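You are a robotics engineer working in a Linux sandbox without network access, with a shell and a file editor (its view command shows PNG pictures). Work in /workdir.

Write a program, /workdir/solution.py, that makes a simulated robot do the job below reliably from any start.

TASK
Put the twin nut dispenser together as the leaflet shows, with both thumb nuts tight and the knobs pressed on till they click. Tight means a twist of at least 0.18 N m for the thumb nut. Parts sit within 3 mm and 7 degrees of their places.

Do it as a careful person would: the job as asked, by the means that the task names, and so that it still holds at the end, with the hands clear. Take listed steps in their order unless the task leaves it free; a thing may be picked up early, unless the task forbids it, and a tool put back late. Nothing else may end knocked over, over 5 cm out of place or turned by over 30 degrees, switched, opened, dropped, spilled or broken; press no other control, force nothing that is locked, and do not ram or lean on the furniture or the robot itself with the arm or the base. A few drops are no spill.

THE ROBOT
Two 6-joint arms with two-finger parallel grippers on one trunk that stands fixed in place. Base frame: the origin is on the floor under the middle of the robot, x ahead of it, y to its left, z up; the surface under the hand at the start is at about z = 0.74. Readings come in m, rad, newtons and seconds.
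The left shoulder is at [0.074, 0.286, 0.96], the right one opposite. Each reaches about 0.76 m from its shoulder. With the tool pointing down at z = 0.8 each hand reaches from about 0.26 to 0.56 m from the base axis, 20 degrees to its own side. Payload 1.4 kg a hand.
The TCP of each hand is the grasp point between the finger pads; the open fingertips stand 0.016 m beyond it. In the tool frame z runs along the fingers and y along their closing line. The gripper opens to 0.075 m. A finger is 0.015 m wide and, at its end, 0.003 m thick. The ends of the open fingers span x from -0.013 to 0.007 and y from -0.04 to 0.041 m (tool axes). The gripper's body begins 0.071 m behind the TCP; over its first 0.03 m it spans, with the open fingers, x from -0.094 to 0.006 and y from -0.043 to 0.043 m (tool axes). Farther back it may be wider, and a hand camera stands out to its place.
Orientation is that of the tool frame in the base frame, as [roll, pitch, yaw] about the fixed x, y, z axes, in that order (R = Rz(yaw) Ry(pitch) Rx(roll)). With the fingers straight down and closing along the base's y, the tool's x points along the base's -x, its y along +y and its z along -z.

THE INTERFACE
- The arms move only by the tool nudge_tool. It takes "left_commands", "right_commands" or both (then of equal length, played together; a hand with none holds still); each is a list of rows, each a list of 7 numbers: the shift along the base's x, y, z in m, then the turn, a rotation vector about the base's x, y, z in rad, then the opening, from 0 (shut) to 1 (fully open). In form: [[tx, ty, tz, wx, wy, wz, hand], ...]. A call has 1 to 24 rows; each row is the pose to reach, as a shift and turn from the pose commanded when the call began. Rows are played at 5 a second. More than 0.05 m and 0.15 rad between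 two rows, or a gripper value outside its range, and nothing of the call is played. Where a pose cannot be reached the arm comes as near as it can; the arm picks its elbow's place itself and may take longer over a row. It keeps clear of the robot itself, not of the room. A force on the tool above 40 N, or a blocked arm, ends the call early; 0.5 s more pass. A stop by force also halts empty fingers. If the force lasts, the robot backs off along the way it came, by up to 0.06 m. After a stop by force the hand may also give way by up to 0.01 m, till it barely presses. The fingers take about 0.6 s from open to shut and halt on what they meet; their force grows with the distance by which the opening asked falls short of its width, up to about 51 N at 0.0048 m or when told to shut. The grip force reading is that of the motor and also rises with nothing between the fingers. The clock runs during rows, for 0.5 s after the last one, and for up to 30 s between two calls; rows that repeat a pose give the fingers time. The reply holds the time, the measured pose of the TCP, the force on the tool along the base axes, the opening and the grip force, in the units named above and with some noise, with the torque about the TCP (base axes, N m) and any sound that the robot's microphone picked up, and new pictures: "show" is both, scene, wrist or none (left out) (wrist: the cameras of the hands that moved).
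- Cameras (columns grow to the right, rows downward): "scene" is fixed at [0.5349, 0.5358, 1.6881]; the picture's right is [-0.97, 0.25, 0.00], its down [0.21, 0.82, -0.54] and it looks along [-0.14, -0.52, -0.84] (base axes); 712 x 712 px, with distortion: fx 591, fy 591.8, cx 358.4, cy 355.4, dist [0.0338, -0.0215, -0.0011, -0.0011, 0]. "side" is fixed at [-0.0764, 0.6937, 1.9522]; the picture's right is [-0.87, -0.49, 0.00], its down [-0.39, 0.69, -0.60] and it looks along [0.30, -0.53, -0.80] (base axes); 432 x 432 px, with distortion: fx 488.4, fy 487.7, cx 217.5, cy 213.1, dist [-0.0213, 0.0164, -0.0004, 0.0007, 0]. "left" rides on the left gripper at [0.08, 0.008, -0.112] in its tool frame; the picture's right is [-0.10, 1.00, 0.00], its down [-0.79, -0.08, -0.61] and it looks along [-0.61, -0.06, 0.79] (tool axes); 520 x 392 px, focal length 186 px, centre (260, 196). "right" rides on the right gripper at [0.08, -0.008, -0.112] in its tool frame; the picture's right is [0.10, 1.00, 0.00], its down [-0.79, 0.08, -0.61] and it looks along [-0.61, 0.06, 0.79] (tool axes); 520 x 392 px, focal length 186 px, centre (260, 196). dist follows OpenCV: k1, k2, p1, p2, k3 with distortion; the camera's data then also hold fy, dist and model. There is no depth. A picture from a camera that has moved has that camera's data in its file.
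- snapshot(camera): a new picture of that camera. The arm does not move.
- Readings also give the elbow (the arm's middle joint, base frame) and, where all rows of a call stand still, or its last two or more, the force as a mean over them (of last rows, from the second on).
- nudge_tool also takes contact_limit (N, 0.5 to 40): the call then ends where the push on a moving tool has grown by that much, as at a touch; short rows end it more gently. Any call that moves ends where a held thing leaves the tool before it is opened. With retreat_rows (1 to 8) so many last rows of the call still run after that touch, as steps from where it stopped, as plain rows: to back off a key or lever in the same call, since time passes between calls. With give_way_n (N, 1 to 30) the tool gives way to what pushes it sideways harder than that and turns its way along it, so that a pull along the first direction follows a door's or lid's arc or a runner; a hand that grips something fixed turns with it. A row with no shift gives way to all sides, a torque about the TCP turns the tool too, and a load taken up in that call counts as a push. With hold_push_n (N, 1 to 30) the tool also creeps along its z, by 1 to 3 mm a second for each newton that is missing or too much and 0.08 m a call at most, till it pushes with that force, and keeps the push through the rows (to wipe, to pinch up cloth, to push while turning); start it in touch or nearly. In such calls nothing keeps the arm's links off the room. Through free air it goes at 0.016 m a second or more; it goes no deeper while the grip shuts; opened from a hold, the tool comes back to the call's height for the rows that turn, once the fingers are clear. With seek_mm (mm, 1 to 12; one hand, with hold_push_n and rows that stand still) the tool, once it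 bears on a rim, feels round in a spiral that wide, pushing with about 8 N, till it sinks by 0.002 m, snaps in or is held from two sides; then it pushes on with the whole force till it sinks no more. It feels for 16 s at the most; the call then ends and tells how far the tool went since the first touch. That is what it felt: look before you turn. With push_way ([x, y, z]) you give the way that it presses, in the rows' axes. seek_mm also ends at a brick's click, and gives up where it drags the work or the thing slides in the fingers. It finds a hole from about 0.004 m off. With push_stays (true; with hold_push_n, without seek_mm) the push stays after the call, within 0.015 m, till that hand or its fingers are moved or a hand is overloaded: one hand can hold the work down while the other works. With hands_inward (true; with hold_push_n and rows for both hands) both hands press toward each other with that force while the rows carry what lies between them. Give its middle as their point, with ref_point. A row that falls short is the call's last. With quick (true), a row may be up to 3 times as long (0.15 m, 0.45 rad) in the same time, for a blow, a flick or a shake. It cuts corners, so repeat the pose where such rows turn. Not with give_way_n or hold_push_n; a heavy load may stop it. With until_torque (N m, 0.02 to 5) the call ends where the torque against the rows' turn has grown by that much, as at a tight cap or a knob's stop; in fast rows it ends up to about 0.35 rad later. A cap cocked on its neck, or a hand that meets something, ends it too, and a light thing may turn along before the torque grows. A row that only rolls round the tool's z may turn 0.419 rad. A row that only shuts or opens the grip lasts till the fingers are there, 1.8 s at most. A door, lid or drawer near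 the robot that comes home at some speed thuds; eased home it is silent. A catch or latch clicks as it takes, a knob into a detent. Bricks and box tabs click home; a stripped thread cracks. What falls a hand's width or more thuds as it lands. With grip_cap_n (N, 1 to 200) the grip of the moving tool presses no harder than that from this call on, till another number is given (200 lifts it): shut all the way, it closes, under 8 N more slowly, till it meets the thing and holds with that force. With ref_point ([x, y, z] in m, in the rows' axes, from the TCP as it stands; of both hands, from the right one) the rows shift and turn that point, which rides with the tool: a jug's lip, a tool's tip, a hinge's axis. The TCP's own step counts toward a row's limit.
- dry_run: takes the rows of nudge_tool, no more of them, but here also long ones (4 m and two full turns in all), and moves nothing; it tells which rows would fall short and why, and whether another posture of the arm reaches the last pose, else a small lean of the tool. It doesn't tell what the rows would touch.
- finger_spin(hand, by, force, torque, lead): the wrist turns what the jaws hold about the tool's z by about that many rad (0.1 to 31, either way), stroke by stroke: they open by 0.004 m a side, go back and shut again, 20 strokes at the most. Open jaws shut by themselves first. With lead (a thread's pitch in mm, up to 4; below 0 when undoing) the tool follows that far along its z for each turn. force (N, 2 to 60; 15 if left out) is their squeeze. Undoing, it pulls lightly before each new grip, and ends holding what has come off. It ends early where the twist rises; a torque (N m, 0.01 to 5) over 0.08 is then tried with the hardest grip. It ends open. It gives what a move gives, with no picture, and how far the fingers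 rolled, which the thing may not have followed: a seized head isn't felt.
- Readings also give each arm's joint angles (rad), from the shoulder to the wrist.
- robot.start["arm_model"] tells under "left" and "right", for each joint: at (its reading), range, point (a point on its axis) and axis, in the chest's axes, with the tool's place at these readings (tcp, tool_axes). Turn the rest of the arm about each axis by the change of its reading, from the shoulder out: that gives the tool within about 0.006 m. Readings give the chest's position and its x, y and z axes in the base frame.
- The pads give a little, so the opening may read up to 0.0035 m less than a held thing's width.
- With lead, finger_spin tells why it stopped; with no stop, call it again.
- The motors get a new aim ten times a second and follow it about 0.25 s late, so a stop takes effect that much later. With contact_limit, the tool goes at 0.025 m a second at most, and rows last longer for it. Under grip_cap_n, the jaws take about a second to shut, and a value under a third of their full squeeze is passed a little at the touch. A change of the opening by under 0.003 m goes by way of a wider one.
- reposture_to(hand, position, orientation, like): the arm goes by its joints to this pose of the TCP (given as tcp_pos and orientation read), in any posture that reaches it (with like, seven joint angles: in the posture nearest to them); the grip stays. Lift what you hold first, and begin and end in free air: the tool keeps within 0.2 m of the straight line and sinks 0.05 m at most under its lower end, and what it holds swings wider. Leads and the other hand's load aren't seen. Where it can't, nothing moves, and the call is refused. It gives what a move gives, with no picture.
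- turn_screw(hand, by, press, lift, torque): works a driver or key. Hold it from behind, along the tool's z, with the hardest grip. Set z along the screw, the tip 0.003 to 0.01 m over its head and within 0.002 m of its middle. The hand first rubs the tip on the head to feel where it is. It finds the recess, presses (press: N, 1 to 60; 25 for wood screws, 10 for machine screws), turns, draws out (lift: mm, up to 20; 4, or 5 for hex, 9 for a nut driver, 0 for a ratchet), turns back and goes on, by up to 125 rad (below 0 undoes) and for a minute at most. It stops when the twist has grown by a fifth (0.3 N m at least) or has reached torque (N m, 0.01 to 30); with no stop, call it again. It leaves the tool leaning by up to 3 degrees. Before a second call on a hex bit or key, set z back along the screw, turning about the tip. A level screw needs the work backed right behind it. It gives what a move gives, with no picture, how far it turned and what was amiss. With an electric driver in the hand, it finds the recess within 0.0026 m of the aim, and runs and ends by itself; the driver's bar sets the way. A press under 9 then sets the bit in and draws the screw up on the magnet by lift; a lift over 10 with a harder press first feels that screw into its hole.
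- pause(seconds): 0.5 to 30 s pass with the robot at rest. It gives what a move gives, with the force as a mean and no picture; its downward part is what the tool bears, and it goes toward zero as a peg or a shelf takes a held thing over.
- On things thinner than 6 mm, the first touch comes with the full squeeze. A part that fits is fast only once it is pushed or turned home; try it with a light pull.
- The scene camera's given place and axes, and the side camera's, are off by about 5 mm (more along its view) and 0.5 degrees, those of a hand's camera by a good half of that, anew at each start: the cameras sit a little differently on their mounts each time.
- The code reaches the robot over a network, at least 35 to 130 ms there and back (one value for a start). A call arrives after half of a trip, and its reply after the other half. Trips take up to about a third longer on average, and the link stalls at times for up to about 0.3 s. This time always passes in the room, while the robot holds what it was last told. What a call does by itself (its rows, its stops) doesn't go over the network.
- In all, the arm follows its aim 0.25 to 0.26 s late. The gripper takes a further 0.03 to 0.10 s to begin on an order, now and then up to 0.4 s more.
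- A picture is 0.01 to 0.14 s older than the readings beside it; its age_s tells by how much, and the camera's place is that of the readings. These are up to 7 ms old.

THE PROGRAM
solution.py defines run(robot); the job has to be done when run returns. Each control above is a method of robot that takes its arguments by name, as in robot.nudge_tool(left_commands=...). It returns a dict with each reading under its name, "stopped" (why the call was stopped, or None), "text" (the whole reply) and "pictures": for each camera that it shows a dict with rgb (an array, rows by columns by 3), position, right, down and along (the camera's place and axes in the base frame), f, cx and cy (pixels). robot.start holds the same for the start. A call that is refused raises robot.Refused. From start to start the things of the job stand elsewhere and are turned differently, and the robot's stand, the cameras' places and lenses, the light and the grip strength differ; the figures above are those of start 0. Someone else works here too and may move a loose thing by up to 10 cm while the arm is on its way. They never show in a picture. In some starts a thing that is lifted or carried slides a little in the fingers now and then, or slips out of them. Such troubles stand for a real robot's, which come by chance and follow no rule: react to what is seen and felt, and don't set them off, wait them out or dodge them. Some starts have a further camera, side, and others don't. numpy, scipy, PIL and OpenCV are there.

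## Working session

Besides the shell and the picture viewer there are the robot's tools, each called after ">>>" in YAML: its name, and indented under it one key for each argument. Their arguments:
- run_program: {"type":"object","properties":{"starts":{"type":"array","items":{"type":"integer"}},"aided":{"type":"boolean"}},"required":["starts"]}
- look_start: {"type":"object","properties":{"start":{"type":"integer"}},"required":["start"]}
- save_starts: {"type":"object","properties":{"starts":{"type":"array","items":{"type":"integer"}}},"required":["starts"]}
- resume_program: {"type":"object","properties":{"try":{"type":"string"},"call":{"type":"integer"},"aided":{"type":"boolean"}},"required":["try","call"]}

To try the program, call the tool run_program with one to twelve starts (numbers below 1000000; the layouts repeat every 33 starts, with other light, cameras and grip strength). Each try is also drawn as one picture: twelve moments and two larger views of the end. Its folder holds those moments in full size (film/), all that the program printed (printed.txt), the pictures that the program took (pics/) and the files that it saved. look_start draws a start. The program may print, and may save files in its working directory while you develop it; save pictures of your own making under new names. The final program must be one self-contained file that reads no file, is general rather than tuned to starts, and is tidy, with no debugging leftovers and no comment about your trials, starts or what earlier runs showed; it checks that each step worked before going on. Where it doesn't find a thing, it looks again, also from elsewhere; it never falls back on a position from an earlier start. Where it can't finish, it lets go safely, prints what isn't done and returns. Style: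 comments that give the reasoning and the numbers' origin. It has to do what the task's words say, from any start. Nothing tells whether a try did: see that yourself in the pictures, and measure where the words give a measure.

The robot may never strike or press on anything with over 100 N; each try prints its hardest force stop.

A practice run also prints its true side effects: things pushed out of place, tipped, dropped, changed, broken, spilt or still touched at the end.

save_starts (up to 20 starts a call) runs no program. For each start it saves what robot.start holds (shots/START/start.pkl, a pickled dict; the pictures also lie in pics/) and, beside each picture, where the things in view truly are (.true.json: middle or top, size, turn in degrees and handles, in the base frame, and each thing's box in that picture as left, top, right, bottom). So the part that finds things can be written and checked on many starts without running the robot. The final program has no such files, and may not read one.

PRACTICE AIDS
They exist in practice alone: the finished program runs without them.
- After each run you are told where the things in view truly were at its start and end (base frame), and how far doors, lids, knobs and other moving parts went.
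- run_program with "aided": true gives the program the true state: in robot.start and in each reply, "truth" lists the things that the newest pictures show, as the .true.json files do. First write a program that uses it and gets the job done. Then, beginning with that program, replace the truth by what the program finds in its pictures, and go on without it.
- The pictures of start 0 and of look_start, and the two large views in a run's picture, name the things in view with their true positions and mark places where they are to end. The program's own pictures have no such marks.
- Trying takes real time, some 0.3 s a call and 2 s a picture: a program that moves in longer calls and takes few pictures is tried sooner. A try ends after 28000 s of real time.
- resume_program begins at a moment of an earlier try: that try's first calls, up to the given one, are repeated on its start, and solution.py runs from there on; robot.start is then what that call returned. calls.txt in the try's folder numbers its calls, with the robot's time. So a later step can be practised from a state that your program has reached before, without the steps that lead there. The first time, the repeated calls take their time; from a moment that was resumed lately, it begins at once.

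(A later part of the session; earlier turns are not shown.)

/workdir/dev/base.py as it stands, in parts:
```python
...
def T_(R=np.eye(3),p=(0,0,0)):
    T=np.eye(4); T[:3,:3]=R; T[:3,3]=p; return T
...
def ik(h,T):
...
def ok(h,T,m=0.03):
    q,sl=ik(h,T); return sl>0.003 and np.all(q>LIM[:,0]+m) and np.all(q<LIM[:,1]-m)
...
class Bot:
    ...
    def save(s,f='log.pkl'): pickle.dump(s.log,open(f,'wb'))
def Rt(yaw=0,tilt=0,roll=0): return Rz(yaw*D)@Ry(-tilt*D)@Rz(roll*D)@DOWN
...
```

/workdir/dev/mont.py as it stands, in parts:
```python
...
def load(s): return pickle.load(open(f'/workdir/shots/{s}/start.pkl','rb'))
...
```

>>> run_program:
  starts: [7]
  aided: true

```text
start 7: the program ran to its end; ended at 20 s after 12 calls; force stops 0; side effects: none; picture: runs/004_start7/film.png
truly, at the start (base frame, m): dispenser stand middle [0.407, -0.341, 0.795], turned -90.0 degrees; bridge plate middle [0.284, -0.3, 0.745], turned -94.0 degrees; catch cup middle [0.306, 0.144, 0.761], turned 79.0 degrees; wheel housing middle [0.211, -0.235, 0.771], turned 89.0 degrees; paddle wheel middle [0.414, 0.002, 0.758], turned -55.0 degrees; hopper middle [0.531, -0.01, 0.794], turned -50.0 degrees; red hopper lid middle [0.244, 0.038, 0.754], turned -63.0 degrees; red price ticket middle [0.497, -0.615, 0.769], turned -85.0 degrees; catch cup middle [0.295, -0.548, 0.761], turned 16.0 degrees; wheel housing middle [0.235, -0.643, 0.771], turned 169.0 degrees; paddle wheel middle [0.384, -0.524, 0.758], turned -85.0 degrees; hopper middle [0.313, -0.805, 0.794], turned -157.0 degrees; green hopper lid middle [0.485, -0.743, 0.754], turned -27.0 degrees; green price ticket middle [0.489, -0.529, 0.769], turned -85.0 degrees; thumb nut middle [0.265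, -0.125, 0.748], turned -157.0 degrees; wheel knob middle [0.197, -0.122, 0.749], turned 167.0 degrees
truly, at the end (base frame, m): dispenser stand middle [0.407, -0.341, 0.795], turned -90.0 degrees; bridge plate middle [0.284, -0.3, 0.745], turned -94.0 degrees; catch cup middle [0.306, 0.144, 0.761], turned 79.0 degrees; wheel housing middle [0.211, -0.235, 0.771], turned 89.0 degrees; paddle wheel middle [0.414, 0.002, 0.758], turned -55.0 degrees; hopper middle [0.531, -0.01, 0.794], turned -50.0 degrees; red hopper lid middle [0.244, 0.038, 0.754], turned -63.0 degrees; red price ticket middle [0.497, -0.615, 0.769], turned -85.0 degrees; catch cup middle [0.295, -0.548, 0.761], turned 16.0 degrees; wheel housing middle [0.235, -0.643, 0.771], turned 169.0 degrees; paddle wheel middle [0.384, -0.524, 0.758], turned -85.0 degrees; hopper middle [0.313, -0.805, 0.794], turned -157.0 degrees; green hopper lid middle [0.485, -0.743, 0.754], turned -27.0 degrees; green price ticket middle [0.489, -0.529, 0.769], turned -85.0 degrees; thumb nut middle [0.265, -0.125, 0.748], turned -157.0 degrees; wheel knob middle [0.197, -0.122, 0.749], turned 167.0 degrees
 angles: [0.887, 0.517, 0.0, 1.197, 1.417, 1.56, 0.871]
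left_elbow: [0.1549, 0.1831, 1.1901]
right_tcp_pos: [0.5897, -0.4217, 0.9276]
right_orientation: [-3.14, 0.893, 3.126]
right_wrist_force: [-4.5, 1.3, 0.0]
right_mean force: [-3.28, 0.78, 0.03]
right_moment: [-0.01, -0.05, -0.06]
right_width: 0.075
right_grasp_force: 0.0
right_joint angles: [-0.272, 0.503, 0.0, 1.621, 0.138, 1.374, -0.164]
right_elbow: [0.2019, -0.34, 1.191]
right joints allow a turn about the tool's z of: [2.269, -1.92]
chest position: [0.0001, -0.0001, 0.96]
chest axes: [[1.0, 0.0, 0.0], [0.0, 1.0, 0.0], [0.0, 0.0, 1.0]]
(array([-0.1009,  0.3431,  1.3823,  0.8949,  1.5204, -0.0875]), np.float64(0.08186593343166054))
time_s: 18.1
left_tcp_pos: [0.2697, -0.0138, 0.9734]
left_orientation: [-3.128, -0.002, 3.126]
left_wrist_force: [-0.7, 0.5, -0.3]
left_mean force: [-0.28, -0.05, 0.05]
left_moment: [0.03, 0.01, 0.0]
left_width: 0.075
left_grasp_force: 0.0
left_joint angles: [0.887, 0.517, 0.0, 1.197, 1.417, 1.56, 0.871]
left_elbow: [0.1549, 0.1831, 1.1901]
right_tcp_pos: [0.5032, -0.3423, 0.9883]
right_orientation: [3.14, 0.51, -3.135]
right_wrist_force: [-0.6, -0.8, -2.1]
right_mean force: [0.15, -0.09, -0.96]
right_moment: [-0.01, -0.03, 0.06]
right_width: 0.075
right_grasp_force: 0.0
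right_joint angles: [-0.106, 0.368, 0.0, 1.389, 0.878, 1.515, -0.099]
right_elbow: [0.1748, -0.3121, 1.2059]
right joints allow a turn about the tool's z of: [2.094, -1.92]
chest position: [0.0001, -0.0001, 0.96]
chest axes: [[1.0, 0.0, 0.0], [0.0, 1.0, 0.0], [0.0, 0.0, 1.0]]
(array([-0.0987,  0.5373,  1.3789,  1.2254,  1.5708, -0.0987]), np.float64(0.0813870299131566))
time_s: 19.9
left_tcp_pos: [0.2697, -0.0138, 0.9734]
left_orientation: [-3.128, -0.002, 3.126]
left_wrist_force: [0.0, -0.1, 0.0]
left_mean force: [-0.23, -0.04, -0.25]
left_moment: [-0.01, 0.01, 0.02]
left_width: 0.075
left_grasp_force: 0.1
left_joint angles: [0.887, 0.517, 0.0, 1.197, 1.417, 1.56, 0.871]
left_elbow: [0.1549, 0.1831, 1.1901]
right_tcp_pos: [0.427, -0.3415, 0.9267]
right_orientation: [3.138, 0.038, 3.133]
right_wrist_force: [-0.8, 0.0, 0.5]
right_mean force: [-0.3, -0.59, 0.56]
right_moment: [-0.01, -0.01, 0.0]
right_width: 0.075
right_grasp_force: 0.0
right_joint angles: [-0.105, 0.527, 0.0, 1.361, 1.216, 1.564, -0.096]
right_elbow: [0.2121, -0.316, 1.188]
right joints allow a turn about the tool's z of: [2.269, -1.92]
chest position: [0.0001, -0.0001, 0.96]
chest axes: [[1.0, 0.0, 0.0], [0.0, 1.0, 0.0], [0.0, 0.0, 1.0]]
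```

```bash
cd /workdir; ls runs/004_start7 runs/004_start7/pics; head -30 runs/004_start7/printed.txt; cat runs/004_start7/calls.txt | cut -c1-200; python3 - <<'E'
import pickle,cv2,numpy as np
L=pickle.load(open('/workdir/runs/004_start7/log.pkl','rb'))
ims=[l[2]['pictures']['right']['rgb'] for l in L[3:11]]
print(L[3][2].keys()); print(L[3][2]['truth'])
for k in (0,1):
  a=[cv2.resize(i[:260],None,fx=1.9,fy=1.9,interpolation=cv2.INTER_CUBIC) for i in ims[4*k:4*k+4]]
  cv2.imwrite(f'v/a{k}.png',np.vstack([np.hstack(a[:2]),np.hstack(a[2:])])[...,::-1])
E
```

```text
runs/004_start7:
calls.txt
film
film.png
log.pkl
pics
printed.txt
solution.py

runs/004_start7/pics:
000_left.json
000_left.png
000_right.json
000_right.png
000_scene.json
000_scene.png
000_side.json
000_side.png
001_right.json
001_right.png
002_right.json
002_right.png
003_right.json
003_right.png
005_right.json
005_right.png
006_right.json
006_right.png
007_right.json
007_right.png
008_right.json
008_right.png
010_right.json
010_right.png
011_right.json
011_right.png
012_right.json
012_right.png
013_right.json
013_right.png
015_right.json
015_right.png
/workdir/runs/004_start7 ['Refused', 'start']
(array([-0.1397, -0.0214,  1.6449,  1.1721,  1.5232, -0.1314]), np.float64(0.12212039390933932))
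time_s: 1.6
left_tcp_pos: [0.2696, -0.0138, 0.9734]
left_orientation: [-3.128, -0.002, 3.126]
left_wrist_force: [-0.3, 0.4, 0.6]
left_mean force: [0.19, -0.07, 0.12]
left_moment: [-0.01, -0.01, 0.01]
left_width: 0.075
left_grasp_force: 0.0
left_joint angles: [0.887, 0.517, 0.0, 1.199, 1.417, 1.56, 0.871]
left_elbow: [0.1549, 0.1831, 1.1901]
right_tcp_pos: [0.3599, -0.3429, 1.0285]
right_orientation: [-3.131, 0.335, -3.138]
right_wrist_force: [1.4, -0.4, 1.3]
right_mean force: [2.42, -0.58, 1.78]
right_moment: [0.0, 0.09, 0.03]
right_width: 0.075
right_grasp_force: 0.0
right_joint angles: [-0.143, -0.01, 0.0, 1.637, 1.18, 1.532, -0.138]
right_elbow: [0.077, -0.3021, 1.2239]
right joints allow a turn about the tool's z of: [2.269, -1.92]
chest position: [0.0001, -0.0001, 0.96]
chest axes: [[1.0, 0.0, 0.0], [0.0, 1.0, 0.0], [0.0, 0.0, 1.0]]
(array([-0.1168,  0.055 ,  1.7767,  0.4405,  1.4814, -0.0753]), np.float64(0.1449195942189685))
time_s: 3.4
left_tcp_pos: [0.2696, -0.0138, 0.9734]
left_orientation: [-3.128, -0.002, 3.126]
left_wrist_force: [-1.0, 0.1, -0.2]
left_mean force: [-0.04, 0.1, -0.09]
1 1.6 s nudge_tool
2 3.4 s nudge_tool
3 5.2 s nudge_tool
4 6.8 s nudge_tool
5 8.3 s nudge_tool
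6 9.9 s nudge_tool
7 11.5 s nudge_tool
8 13.1 s nudge_tool
9 14.7 s nudge_tool
10 16.3 s nudge_tool
11 18.1 s nudge_tool
12 19.9 s nudge_tool
dict_keys(['stopped', 'text', 'time_s', 'left_tcp_pos', 'left_orientation', 'left_wrist_force', 'left_mean force', 'left_moment', 'left_width', 'left_grasp_force', 'left_joint angles', 'left_elbow', 'right_tcp_pos', 'right_orientation', 'right_wrist_force', 'right_mean force', 'right_moment', 'right_width', 'right_grasp_force', 'right_joint angles', 'right_elbow', "right joints allow a turn about the tool's z of", 'chest position', 'chest axes', 'truth', 'pictures'])
[{'name': 'dispenser stand', 'centre': [0.407, -0.341, 0.795], 'size': [0.27, 0.113, 0.11], 'yaw': -90.0, 'tilt': 0, 'foot_top_z': [0.74, 0.85]}, {'name': 'bridge plate', 'centre': [0.284, -0.3, 0.745], 'size': [0.262, 0.054, 0.01], 'yaw': -94.0, 'tilt': 0, 'foot_top_z': [0.74, 0.75]}, {'name': 'catch cup', 'centre': [0.306, 0.144, 0.761], 'size': [0.054, 0.054, 0.042], 'yaw': 79.0, 'tilt': 0, 'foot_top_z': [0.74, 0.782]}, {'name': 'wheel housing', 'centre': [0.211, -0.235, 0.771], 'size': [0.058, 0.048, 0.063], 'yaw': 89.0, 'tilt': 0, 'foot_top_z': [0.74, 0.803]}, {'name': 'paddle wheel', 'centre': [0.414, 0.002, 0.758], 'size': [0.04, 0.036, 0.072], 'yaw': -55.0, 'tilt': 90, 'foot_top_z': [0.74, 0.776]}, {'name': 'hopper', 'centre': [0.531, -0.01, 0.794], 'size': [0.086, 0.055, 0.108], 'yaw': -50.0, 'tilt': 0, 'foot_top_z': [0.74, 0.848]}, {'name': 'red hopper lid', 'centre': [0.244, 0.038, 0.754], 'size': [0.088, 0.057, 0.028], 'yaw': -63.0, 'tilt': 0, 'foot_top_z': [0.74, 0.768]}, {'name': 'red price ticket', 'centre': [0.497, -0.615, 0.769], 'size': [0.054, 0.004, 0.042], 'yaw': -85.0, 'tilt': 0, 'foot_top_z': [0.748, 0.79]}, {'name': 'catch cup', 'centre': [0.295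, -0.548, 0.761], 'size': [0.054, 0.054, 0.042], 'yaw': 16.0, 'tilt': 0, 'foot_top_z': [0.74, 0.782]}, {'name': 'wheel housing', 'centre': [0.235, -0.643, 0.771], 'size': [0.058, 0.048, 0.063], 'yaw': 169.0, 'tilt': 0, 'foot_top_z': [0.74, 0.803]}, {'name': 'paddle wheel', 'centre': [0.384, -0.524, 0.758], 'size': [0.04, 0.036, 0.072], 'yaw': -85.0, 'tilt': 90, 'foot_top_z': [0.74, 0.776]}, {'name': 'hopper', 'centre': [0.313, -0.805, 0.794], 'size': [0.086, 0.055, 0.108], 'yaw': -157.0, 'tilt': 0, 'foot_top_z': [0.74, 0.848]}, {'name': 'green hopper lid', 'centre': [0.485, -0.743, 0.754], 'size': [0.088, 0.057, 0.028], 'yaw': -27.0, 'tilt': 0, 'foot_top_z': [0.74, 0.768]}, {'name': 'green price ticket', 'centre': [0.489, -0.529, 0.769], 'size': [0.054, 0.004, 0.042], 'yaw': -85.0, 'tilt': 0, 'foot_top_z': [0.748, 0.79]}, {'name': 'thumb nut', 'centre': [0.265, -0.125, 0.748], 'size': [0.026, 0.026, 0.016], 'yaw': -157.0, 'tilt': 0, 'foot_top_z': [0.74, 0.756]}, {'name': 'wheel knob', 'centre': [0.197, -0.122, 0.749], 'size': [0.03, 0.03, 0.018], 'yaw': 167.0, 'tilt': 0, 'foot_top_z': [0.74, 0.758]}]
```

View /workdir/v/a0.png

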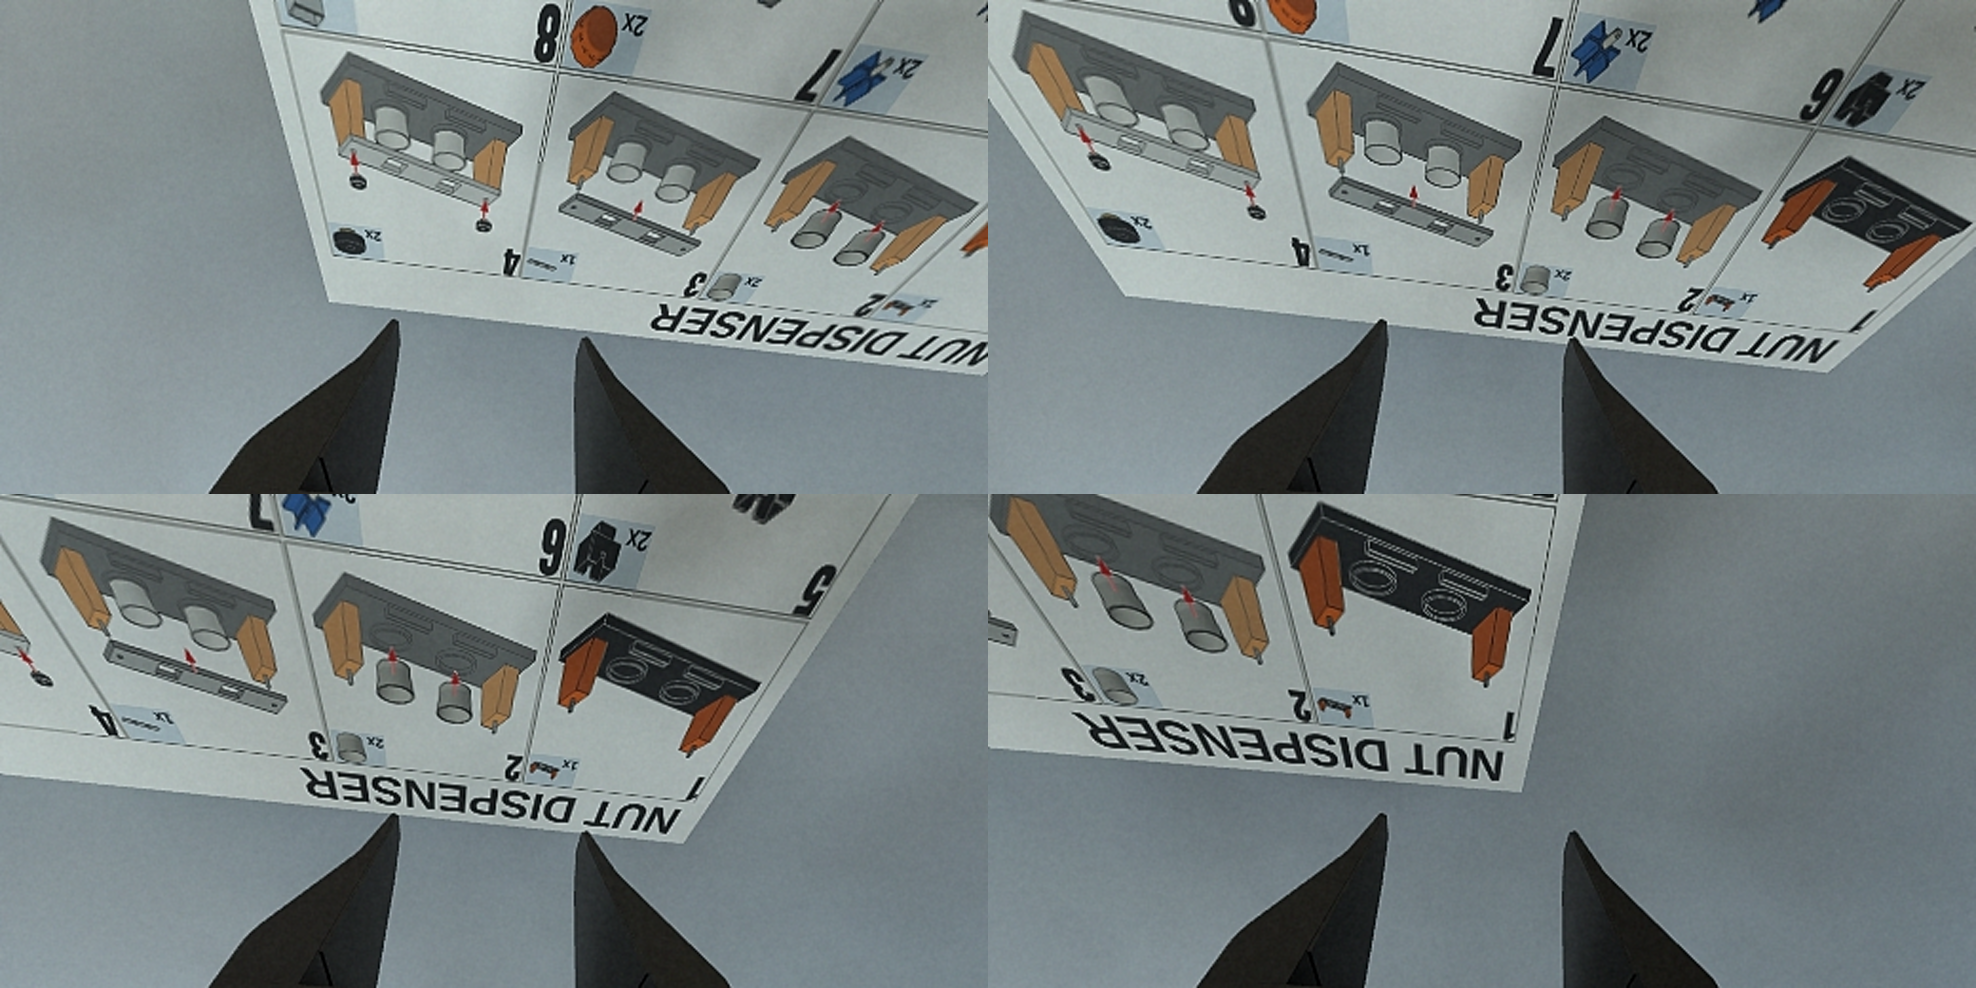

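View /workdir/v/a1.png

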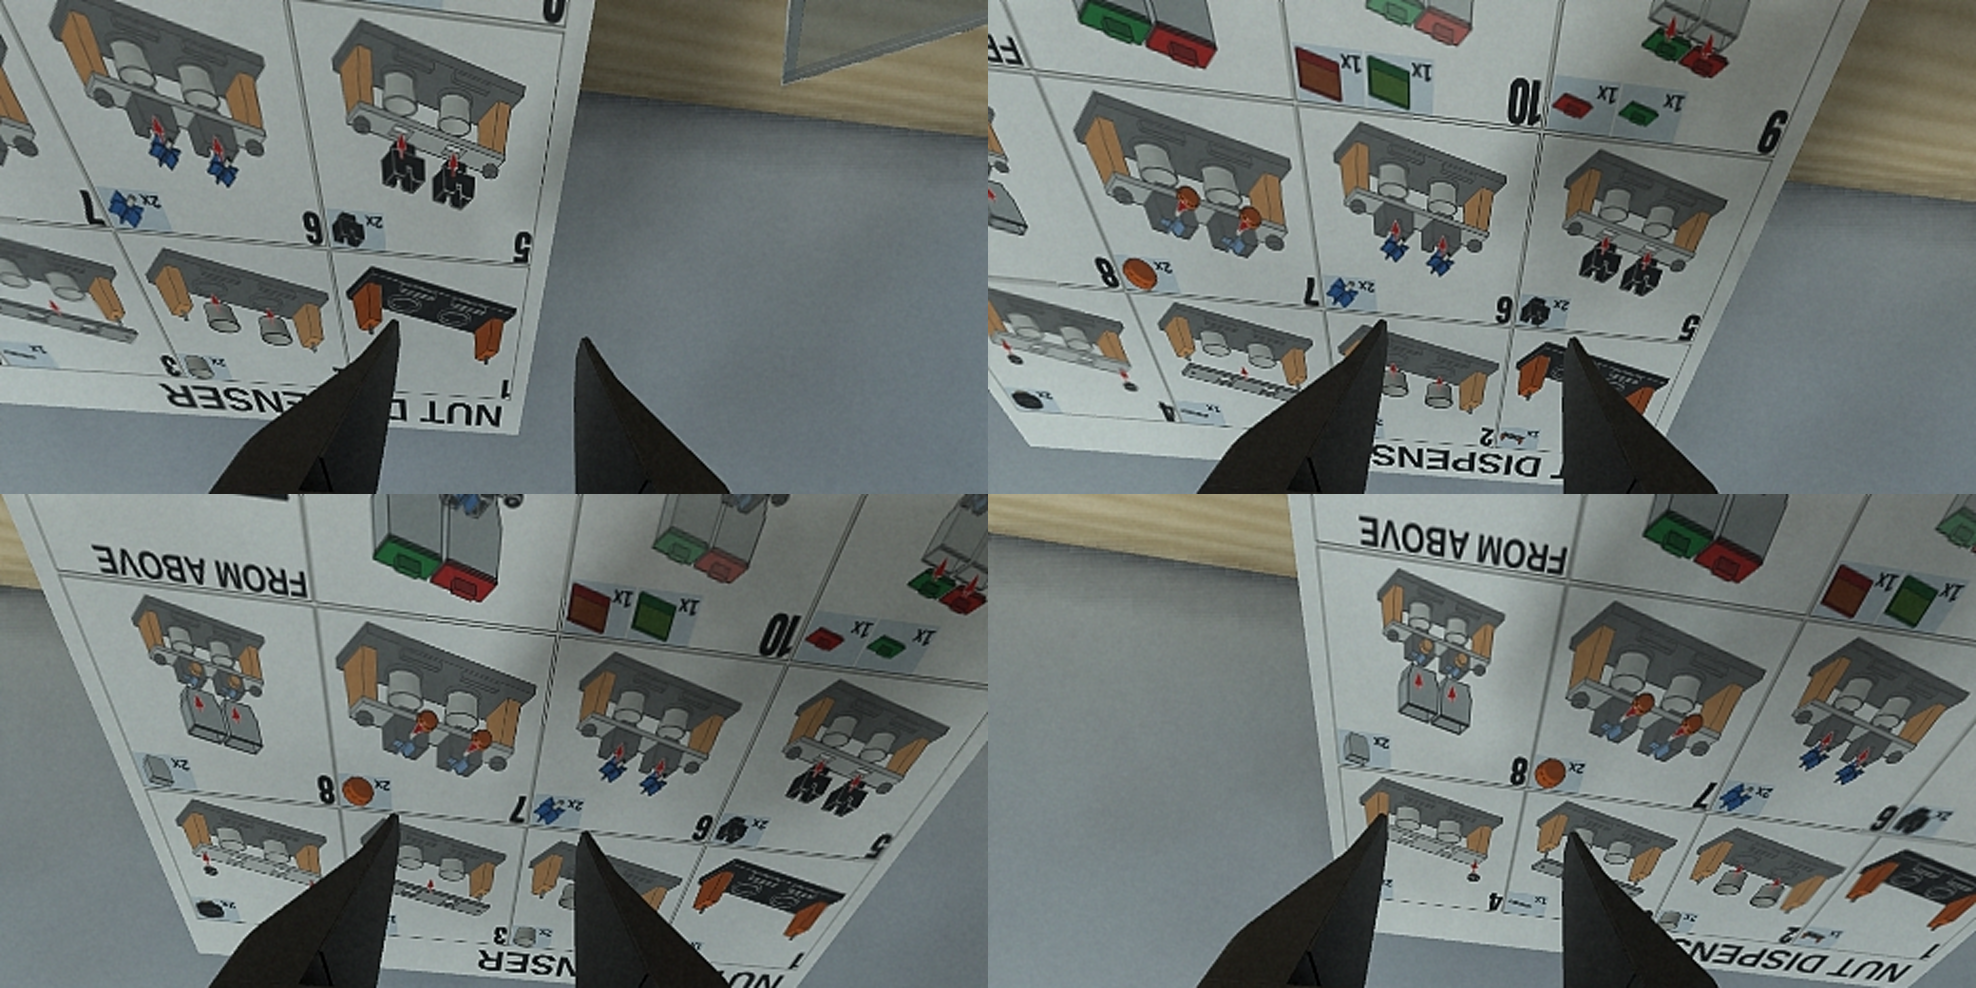

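```bash
cd /workdir; cat > solution.py <<'E'
import sys, os
sys.path.insert(0,'/workdir/dev')
from base import *
def run(robot):
    b=Bot(robot); h='right'
    def go(h,p,yaw=0,tilt=0,roll=0,show='wrist'):
        T=T_(Rt(yaw,tilt,roll),p); 
        if not ok(h,T): print('unreach',p,yaw,tilt,ik(h,T)); return
        r=b.go(h,T,hold=1,show=show); print(len(b.log)-1,p,yaw,tilt,(b.T(h)[:3,3]-p)*1000)
    try:
        go(h,(.50,-.34,1.0),0,30)
        go(h,(.56,-.40,.885),0,20); go(h,(.56,-.31,.895),0,20); go(h,(.56,-.20,.895),0,20)
        go(h,(.42,-.25,.93),0,0)
        for p in [(.42,-.25,.90),(.42,-.30,.89),(.43,-.34,.84),(.42,-.38,.89),(.42,-.43,.90),(.35,-.34,.90),(.33,-.30,.82),(.31,-.20,.86),(.31,-.40,.82),
                  (.33,-.45,.86),(.42,-.524,.86),(.42,-.524,.81),(.33,-.548,.83),(.29,-.64,.85),(.26,-.64,.83)]:
            go(h,p)
        go(h,(.28,-.64,.85),-60); go(h,(.23,-.68,.83),-90); go(h,(.26,-.68,.89),-60)
        go(h,(.33,-.78,.89),-60); go(h,(.46,-.70,.88),-40,20); go(h,(.48,-.73,.80),-40,30);go(h,(.46,-.6,.86),-20,20); go(h,(.48,-.57,.82),-10,20)
        go(h,(.40,-.5,.98),0,0)
        h='left'
        for p in [(.27,-.06,.85),(.26,-.09,.81),(.27,0.04,.82),(.33,.144,.83),(.42,0.01,.86),(.42,0.0,.81)]:
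            go(h,p,-40,5)
        go(h,(.45,0.03,.90),-30,20);go(h,(.52,0.01,.89),-30,30)
    finally: b.save()
E
python3 - <<'E'
import pickle,cv2,numpy as np
L=pickle.load(open('/workdir/runs/004_start7/log.pkl','rb'))
ims=[l[2]['pictures']['right']['rgb'][::-1,::-1] for l in L[3:11]]
def c(i,x,y,w=130,h=120):
    return cv2.resize(ims[i][y:y+h,x:x+w],None,fx=5,fy=5,interpolation=cv2.INTER_CUBIC)
cv2.imwrite('v/a.png',np.hstack([c(4,370,272),c(5,345,240),c(7,230,250)])[...,::-1])
E
```

```text
(no output)
```

>>> run_program:
  starts: [7]

```text
start 7: the program ran to its end; ended at 50 s after 34 calls; force stops 0; side effects: none; picture: runs/005_start7/film.png
truly, at the start (base frame, m): dispenser stand middle [0.407, -0.341, 0.795], turned -90.0 degrees; bridge plate middle [0.284, -0.3, 0.745], turned -94.0 degrees; catch cup middle [0.306, 0.144, 0.761], turned 79.0 degrees; wheel housing middle [0.211, -0.235, 0.771], turned 89.0 degrees; paddle wheel middle [0.414, 0.002, 0.758], turned -55.0 degrees; hopper middle [0.531, -0.01, 0.794], turned -50.0 degrees; red hopper lid middle [0.244, 0.038, 0.754], turned -63.0 degrees; red price ticket middle [0.497, -0.615, 0.769], turned -85.0 degrees; catch cup middle [0.295, -0.548, 0.761], turned 16.0 degrees; wheel housing middle [0.235, -0.643, 0.771], turned 169.0 degrees; paddle wheel middle [0.384, -0.524, 0.758], turned -85.0 degrees; hopper middle [0.313, -0.805, 0.794], turned -157.0 degrees; green hopper lid middle [0.485, -0.743, 0.754], turned -27.0 degrees; green price ticket middle [0.489, -0.529, 0.769], turned -85.0 degrees; thumb nut middle [0.265, -0.125, 0.748], turned -157.0 degrees; wheel knob middle [0.197, -0.122, 0.749], turned 167.0 degrees
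truly, at the end (base frame, m): dispenser stand middle [0.407, -0.341, 0.795], turned -90.0 degrees; bridge plate middle [0.284, -0.3, 0.745], turned -94.0 degrees; catch cup middle [0.306, 0.144, 0.761], turned 79.0 degrees; wheel housing middle [0.211, -0.235, 0.771], turned 89.0 degrees; paddle wheel middle [0.414, 0.002, 0.758], turned -55.0 degrees; hopper middle [0.531, -0.01, 0.794], turned -50.0 degrees; red hopper lid middle [0.244, 0.038, 0.754], turned -63.0 degrees; red price ticket middle [0.497, -0.615, 0.769], turned -85.0 degrees; catch cup middle [0.295, -0.548, 0.761], turned 16.0 degrees; wheel housing middle [0.235, -0.643, 0.771], turned 169.0 degrees; paddle wheel middle [0.384, -0.524, 0.758], turned -85.0 degrees; hopper middle [0.313, -0.805, 0.794], turned -157.0 degrees; green hopper lid middle [0.485, -0.743, 0.754], turned -27.0 degrees; green price ticket middle [0.489, -0.529, 0.769], turned -85.0 degrees; thumb nut middle [0.328, -0.105, 0.748], turned -150.0 degrees; wheel knob middle [0.197, -0.122, 0.749], turned 167.0 degrees
1 (0.5, -0.34, 1.0) 0 30 [-9.  -3.2 -1.9]
2 (0.56, -0.4, 0.885) 0 20 [1.3 1.2 1.4]
3 (0.56, -0.31, 0.895) 0 20 [ 2.9  1.6 -9.8]
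4 (0.56, -0.2, 0.895) 0 20 [1.2 1.4 5.6]
5 (0.42, -0.25, 0.93) 0 0 [ 4.5 -0.9 -6.8]
6 (0.42, -0.25, 0.9) 0 0 [-3.  -1.7 -1.8]
7 (0.42, -0.3, 0.89) 0 0 [ 1.4 -1.2 -0.2]
8 (0.43, -0.34, 0.84) 0 0 [-0.5  0.9  6.9]
9 (0.42, -0.38, 0.89) 0 0 [-3.1  0.9 -8.9]
10 (0.42, -0.43, 0.9) 0 0 [-1.   0.8  3.1]
11 (0.35, -0.34, 0.9) 0 0 [ 1.3 -2.7 -2.2]
12 (0.33, -0.3, 0.82) 0 0 [ 4.  -4.   5.8]
13 (0.31, -0.2, 0.86) 0 0 [-0.5 -1.  -9.8]
14 (0.31, -0.4, 0.82) 0 0 [-4.8  1.4  3.8]
15 (0.33, -0.45, 0.86) 0 0 [ 1.4 -1.9  3.1]
16 (0.42, -0.524, 0.86) 0 0 [-0.6  1.8  4.4]
17 (0.42, -0.524, 0.81) 0 0 [-0.9  1.1  8.1]
18 (0.33, -0.548, 0.83) 0 0 [-0.8  2.8 -2.6]
19 (0.29, -0.64, 0.85) 0 0 [1.8 0.3 7.7]
20 (0.26, -0.64, 0.83) 0 0 [0.8 4.2 0.2]
21 (0.28, -0.64, 0.85) -60 0 [1.2 1.  4.2]
22 (0.23, -0.68, 0.83) -90 0 [-0.2  4.   6.3]
23 (0.26, -0.68, 0.89) -60 0 [ 1.9 -1.5  6.6]
unreach (0.33, -0.78, 0.89) -60 0 (array([-1.0576,  1.2808,  0.2441,  1.6167,  1.5708, -0.0104]), np.float64(-0.0831847872497502))
unreach (0.46, -0.7, 0.88) -40 20 (array([-0.7879,  1.2604,  0.2441,  1.2893,  1.5401, -0.0843]), np.float64(-0.01376535777104182))
24 (0.48, -0.73, 0.8) -40 30 [-5.9  2.1  7.3]
25 (0.46, -0.6, 0.86) -20 20 [ 2.  -1.2 -7.4]
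26 (0.48, -0.57, 0.82) -10 20 [ 0.1  0.3 10.6]
unreach (0.4, -0.5, 0.98) 0 0 (array([-0.4802,  0.6847,  0.9031,  1.5537,  1.5708, -0.4802]), np.float64(0.028086695824653507))
27 (0.27, -0.06, 0.85) -40 5 [-0.5 -3.4  9.7]
28 (0.26, -0.09, 0.81) -40 5 [-3.9  5.7  3.8]
29 (0.27, 0.04, 0.82) -40 5 [-4.9  4.5 -3.8]
30 (0.33, 0.144, 0.83) -40 5 [ 3.8  1.3 -4.3]
31 (0.42, 0.01, 0.86) -40 5 [0.6 1.2 8. ]
32 (0.42, 0.0, 0.81) -40 5 [2.  0.9 7.9]
33 (0.45, 0.03, 0.9) -30 20 [-3.4 -1.3 -1.5]
34 (0.52, 0.01, 0.89) -30 30 [-8.7  3.   4.5]
```

View /workdir/v/a.png

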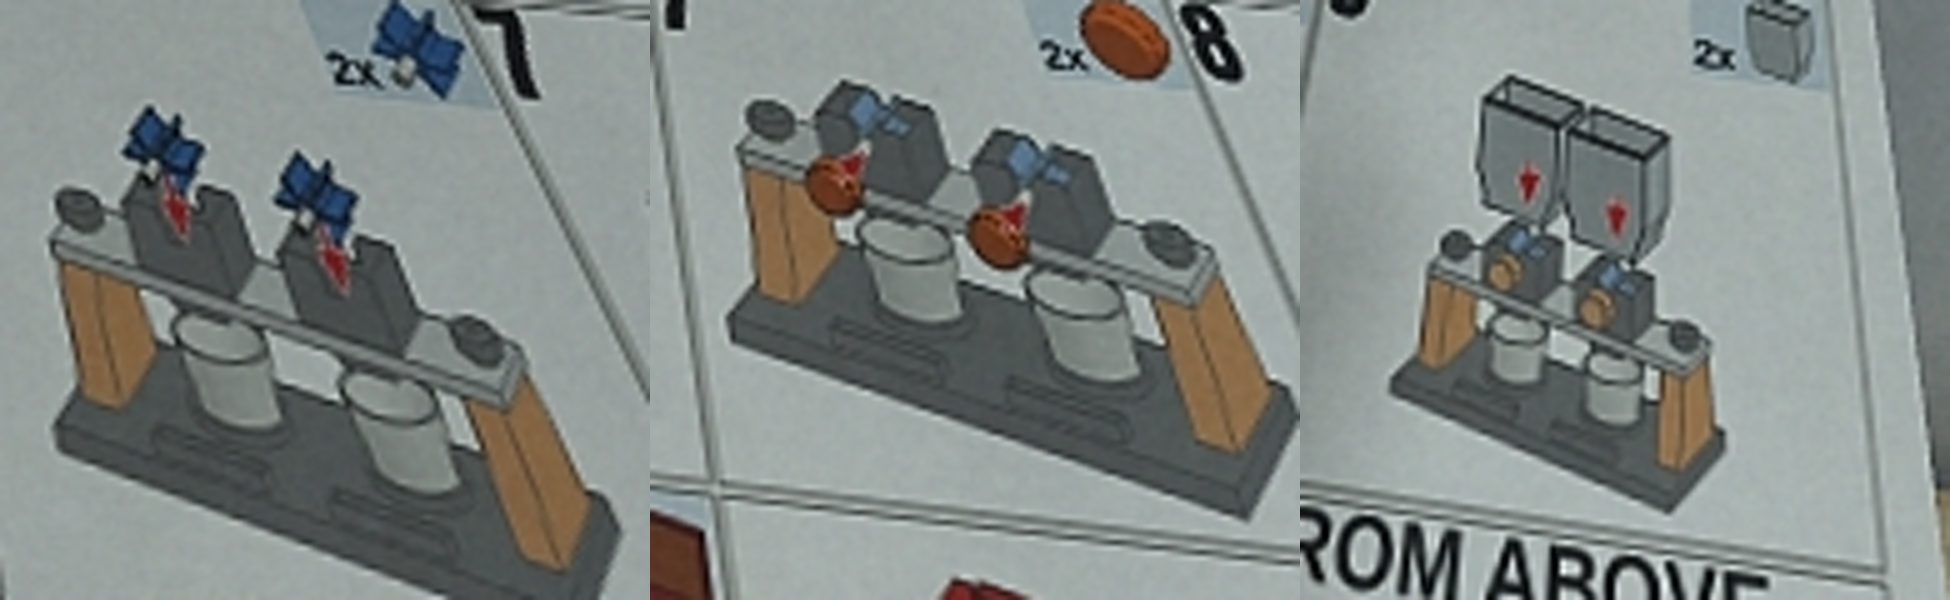

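```bash
cd /workdir; cat > dev/view.py <<'E'
import pickle,cv2,numpy as np,sys,glob
def log(run):
    d=glob.glob(f'/workdir/runs/{int(run):03d}_*')[0]
    return pickle.load(open(d+'/log.pkl','rb'))
def grid(ims,cols,f='/workdir/v/a.png'):
    h=max(i.shape[0] for i in ims); w=max(i.shape[1] for i in ims)
    ims=[np.pad(i,((0,h-i.shape[0]),(0,w-i.shape[1]),(0,0))) for i in ims]
    while len(ims)%cols: ims.append(ims[0]*0)
    cv2.imwrite(f,np.vstack([np.hstack(ims[i:i+cols]) for i in range(0,len(ims),cols)])[...,::-1])
def up(im,k,gam=1,txt=None):
    im=cv2.resize(im,None,fx=k,fy=k,interpolation=cv2.INTER_CUBIC)
    if gam!=1: im=(255*(im/255.)**gam).astype(np.uint8)
    if txt is not None: cv2.putText(im,str(txt),(5,22),0,.7,(255,255,0),2)
    return im
def wrist(L,i):
    p=L[i][2]['pictures']; return p[[k for k in p if k in('left','right')][0]]
E
python3 - <<'E'
import sys; sys.path.insert(0,'/workdir/dev')
from view import *
L=log(5)
grid([up(wrist(L,i)['rgb'][:250,60:460][::-1,::-1],1.6,.7,i) for i in (2,3,6,8,10,12,13,17,20)],3)
grid([up(wrist(L,i)['rgb'][:250,60:460][::-1,::-1],1.6,.7,i) for i in (18,22,24,26,28,29,30,32,34)],3,'v/b.png')
E
```

```text
(no output)
```

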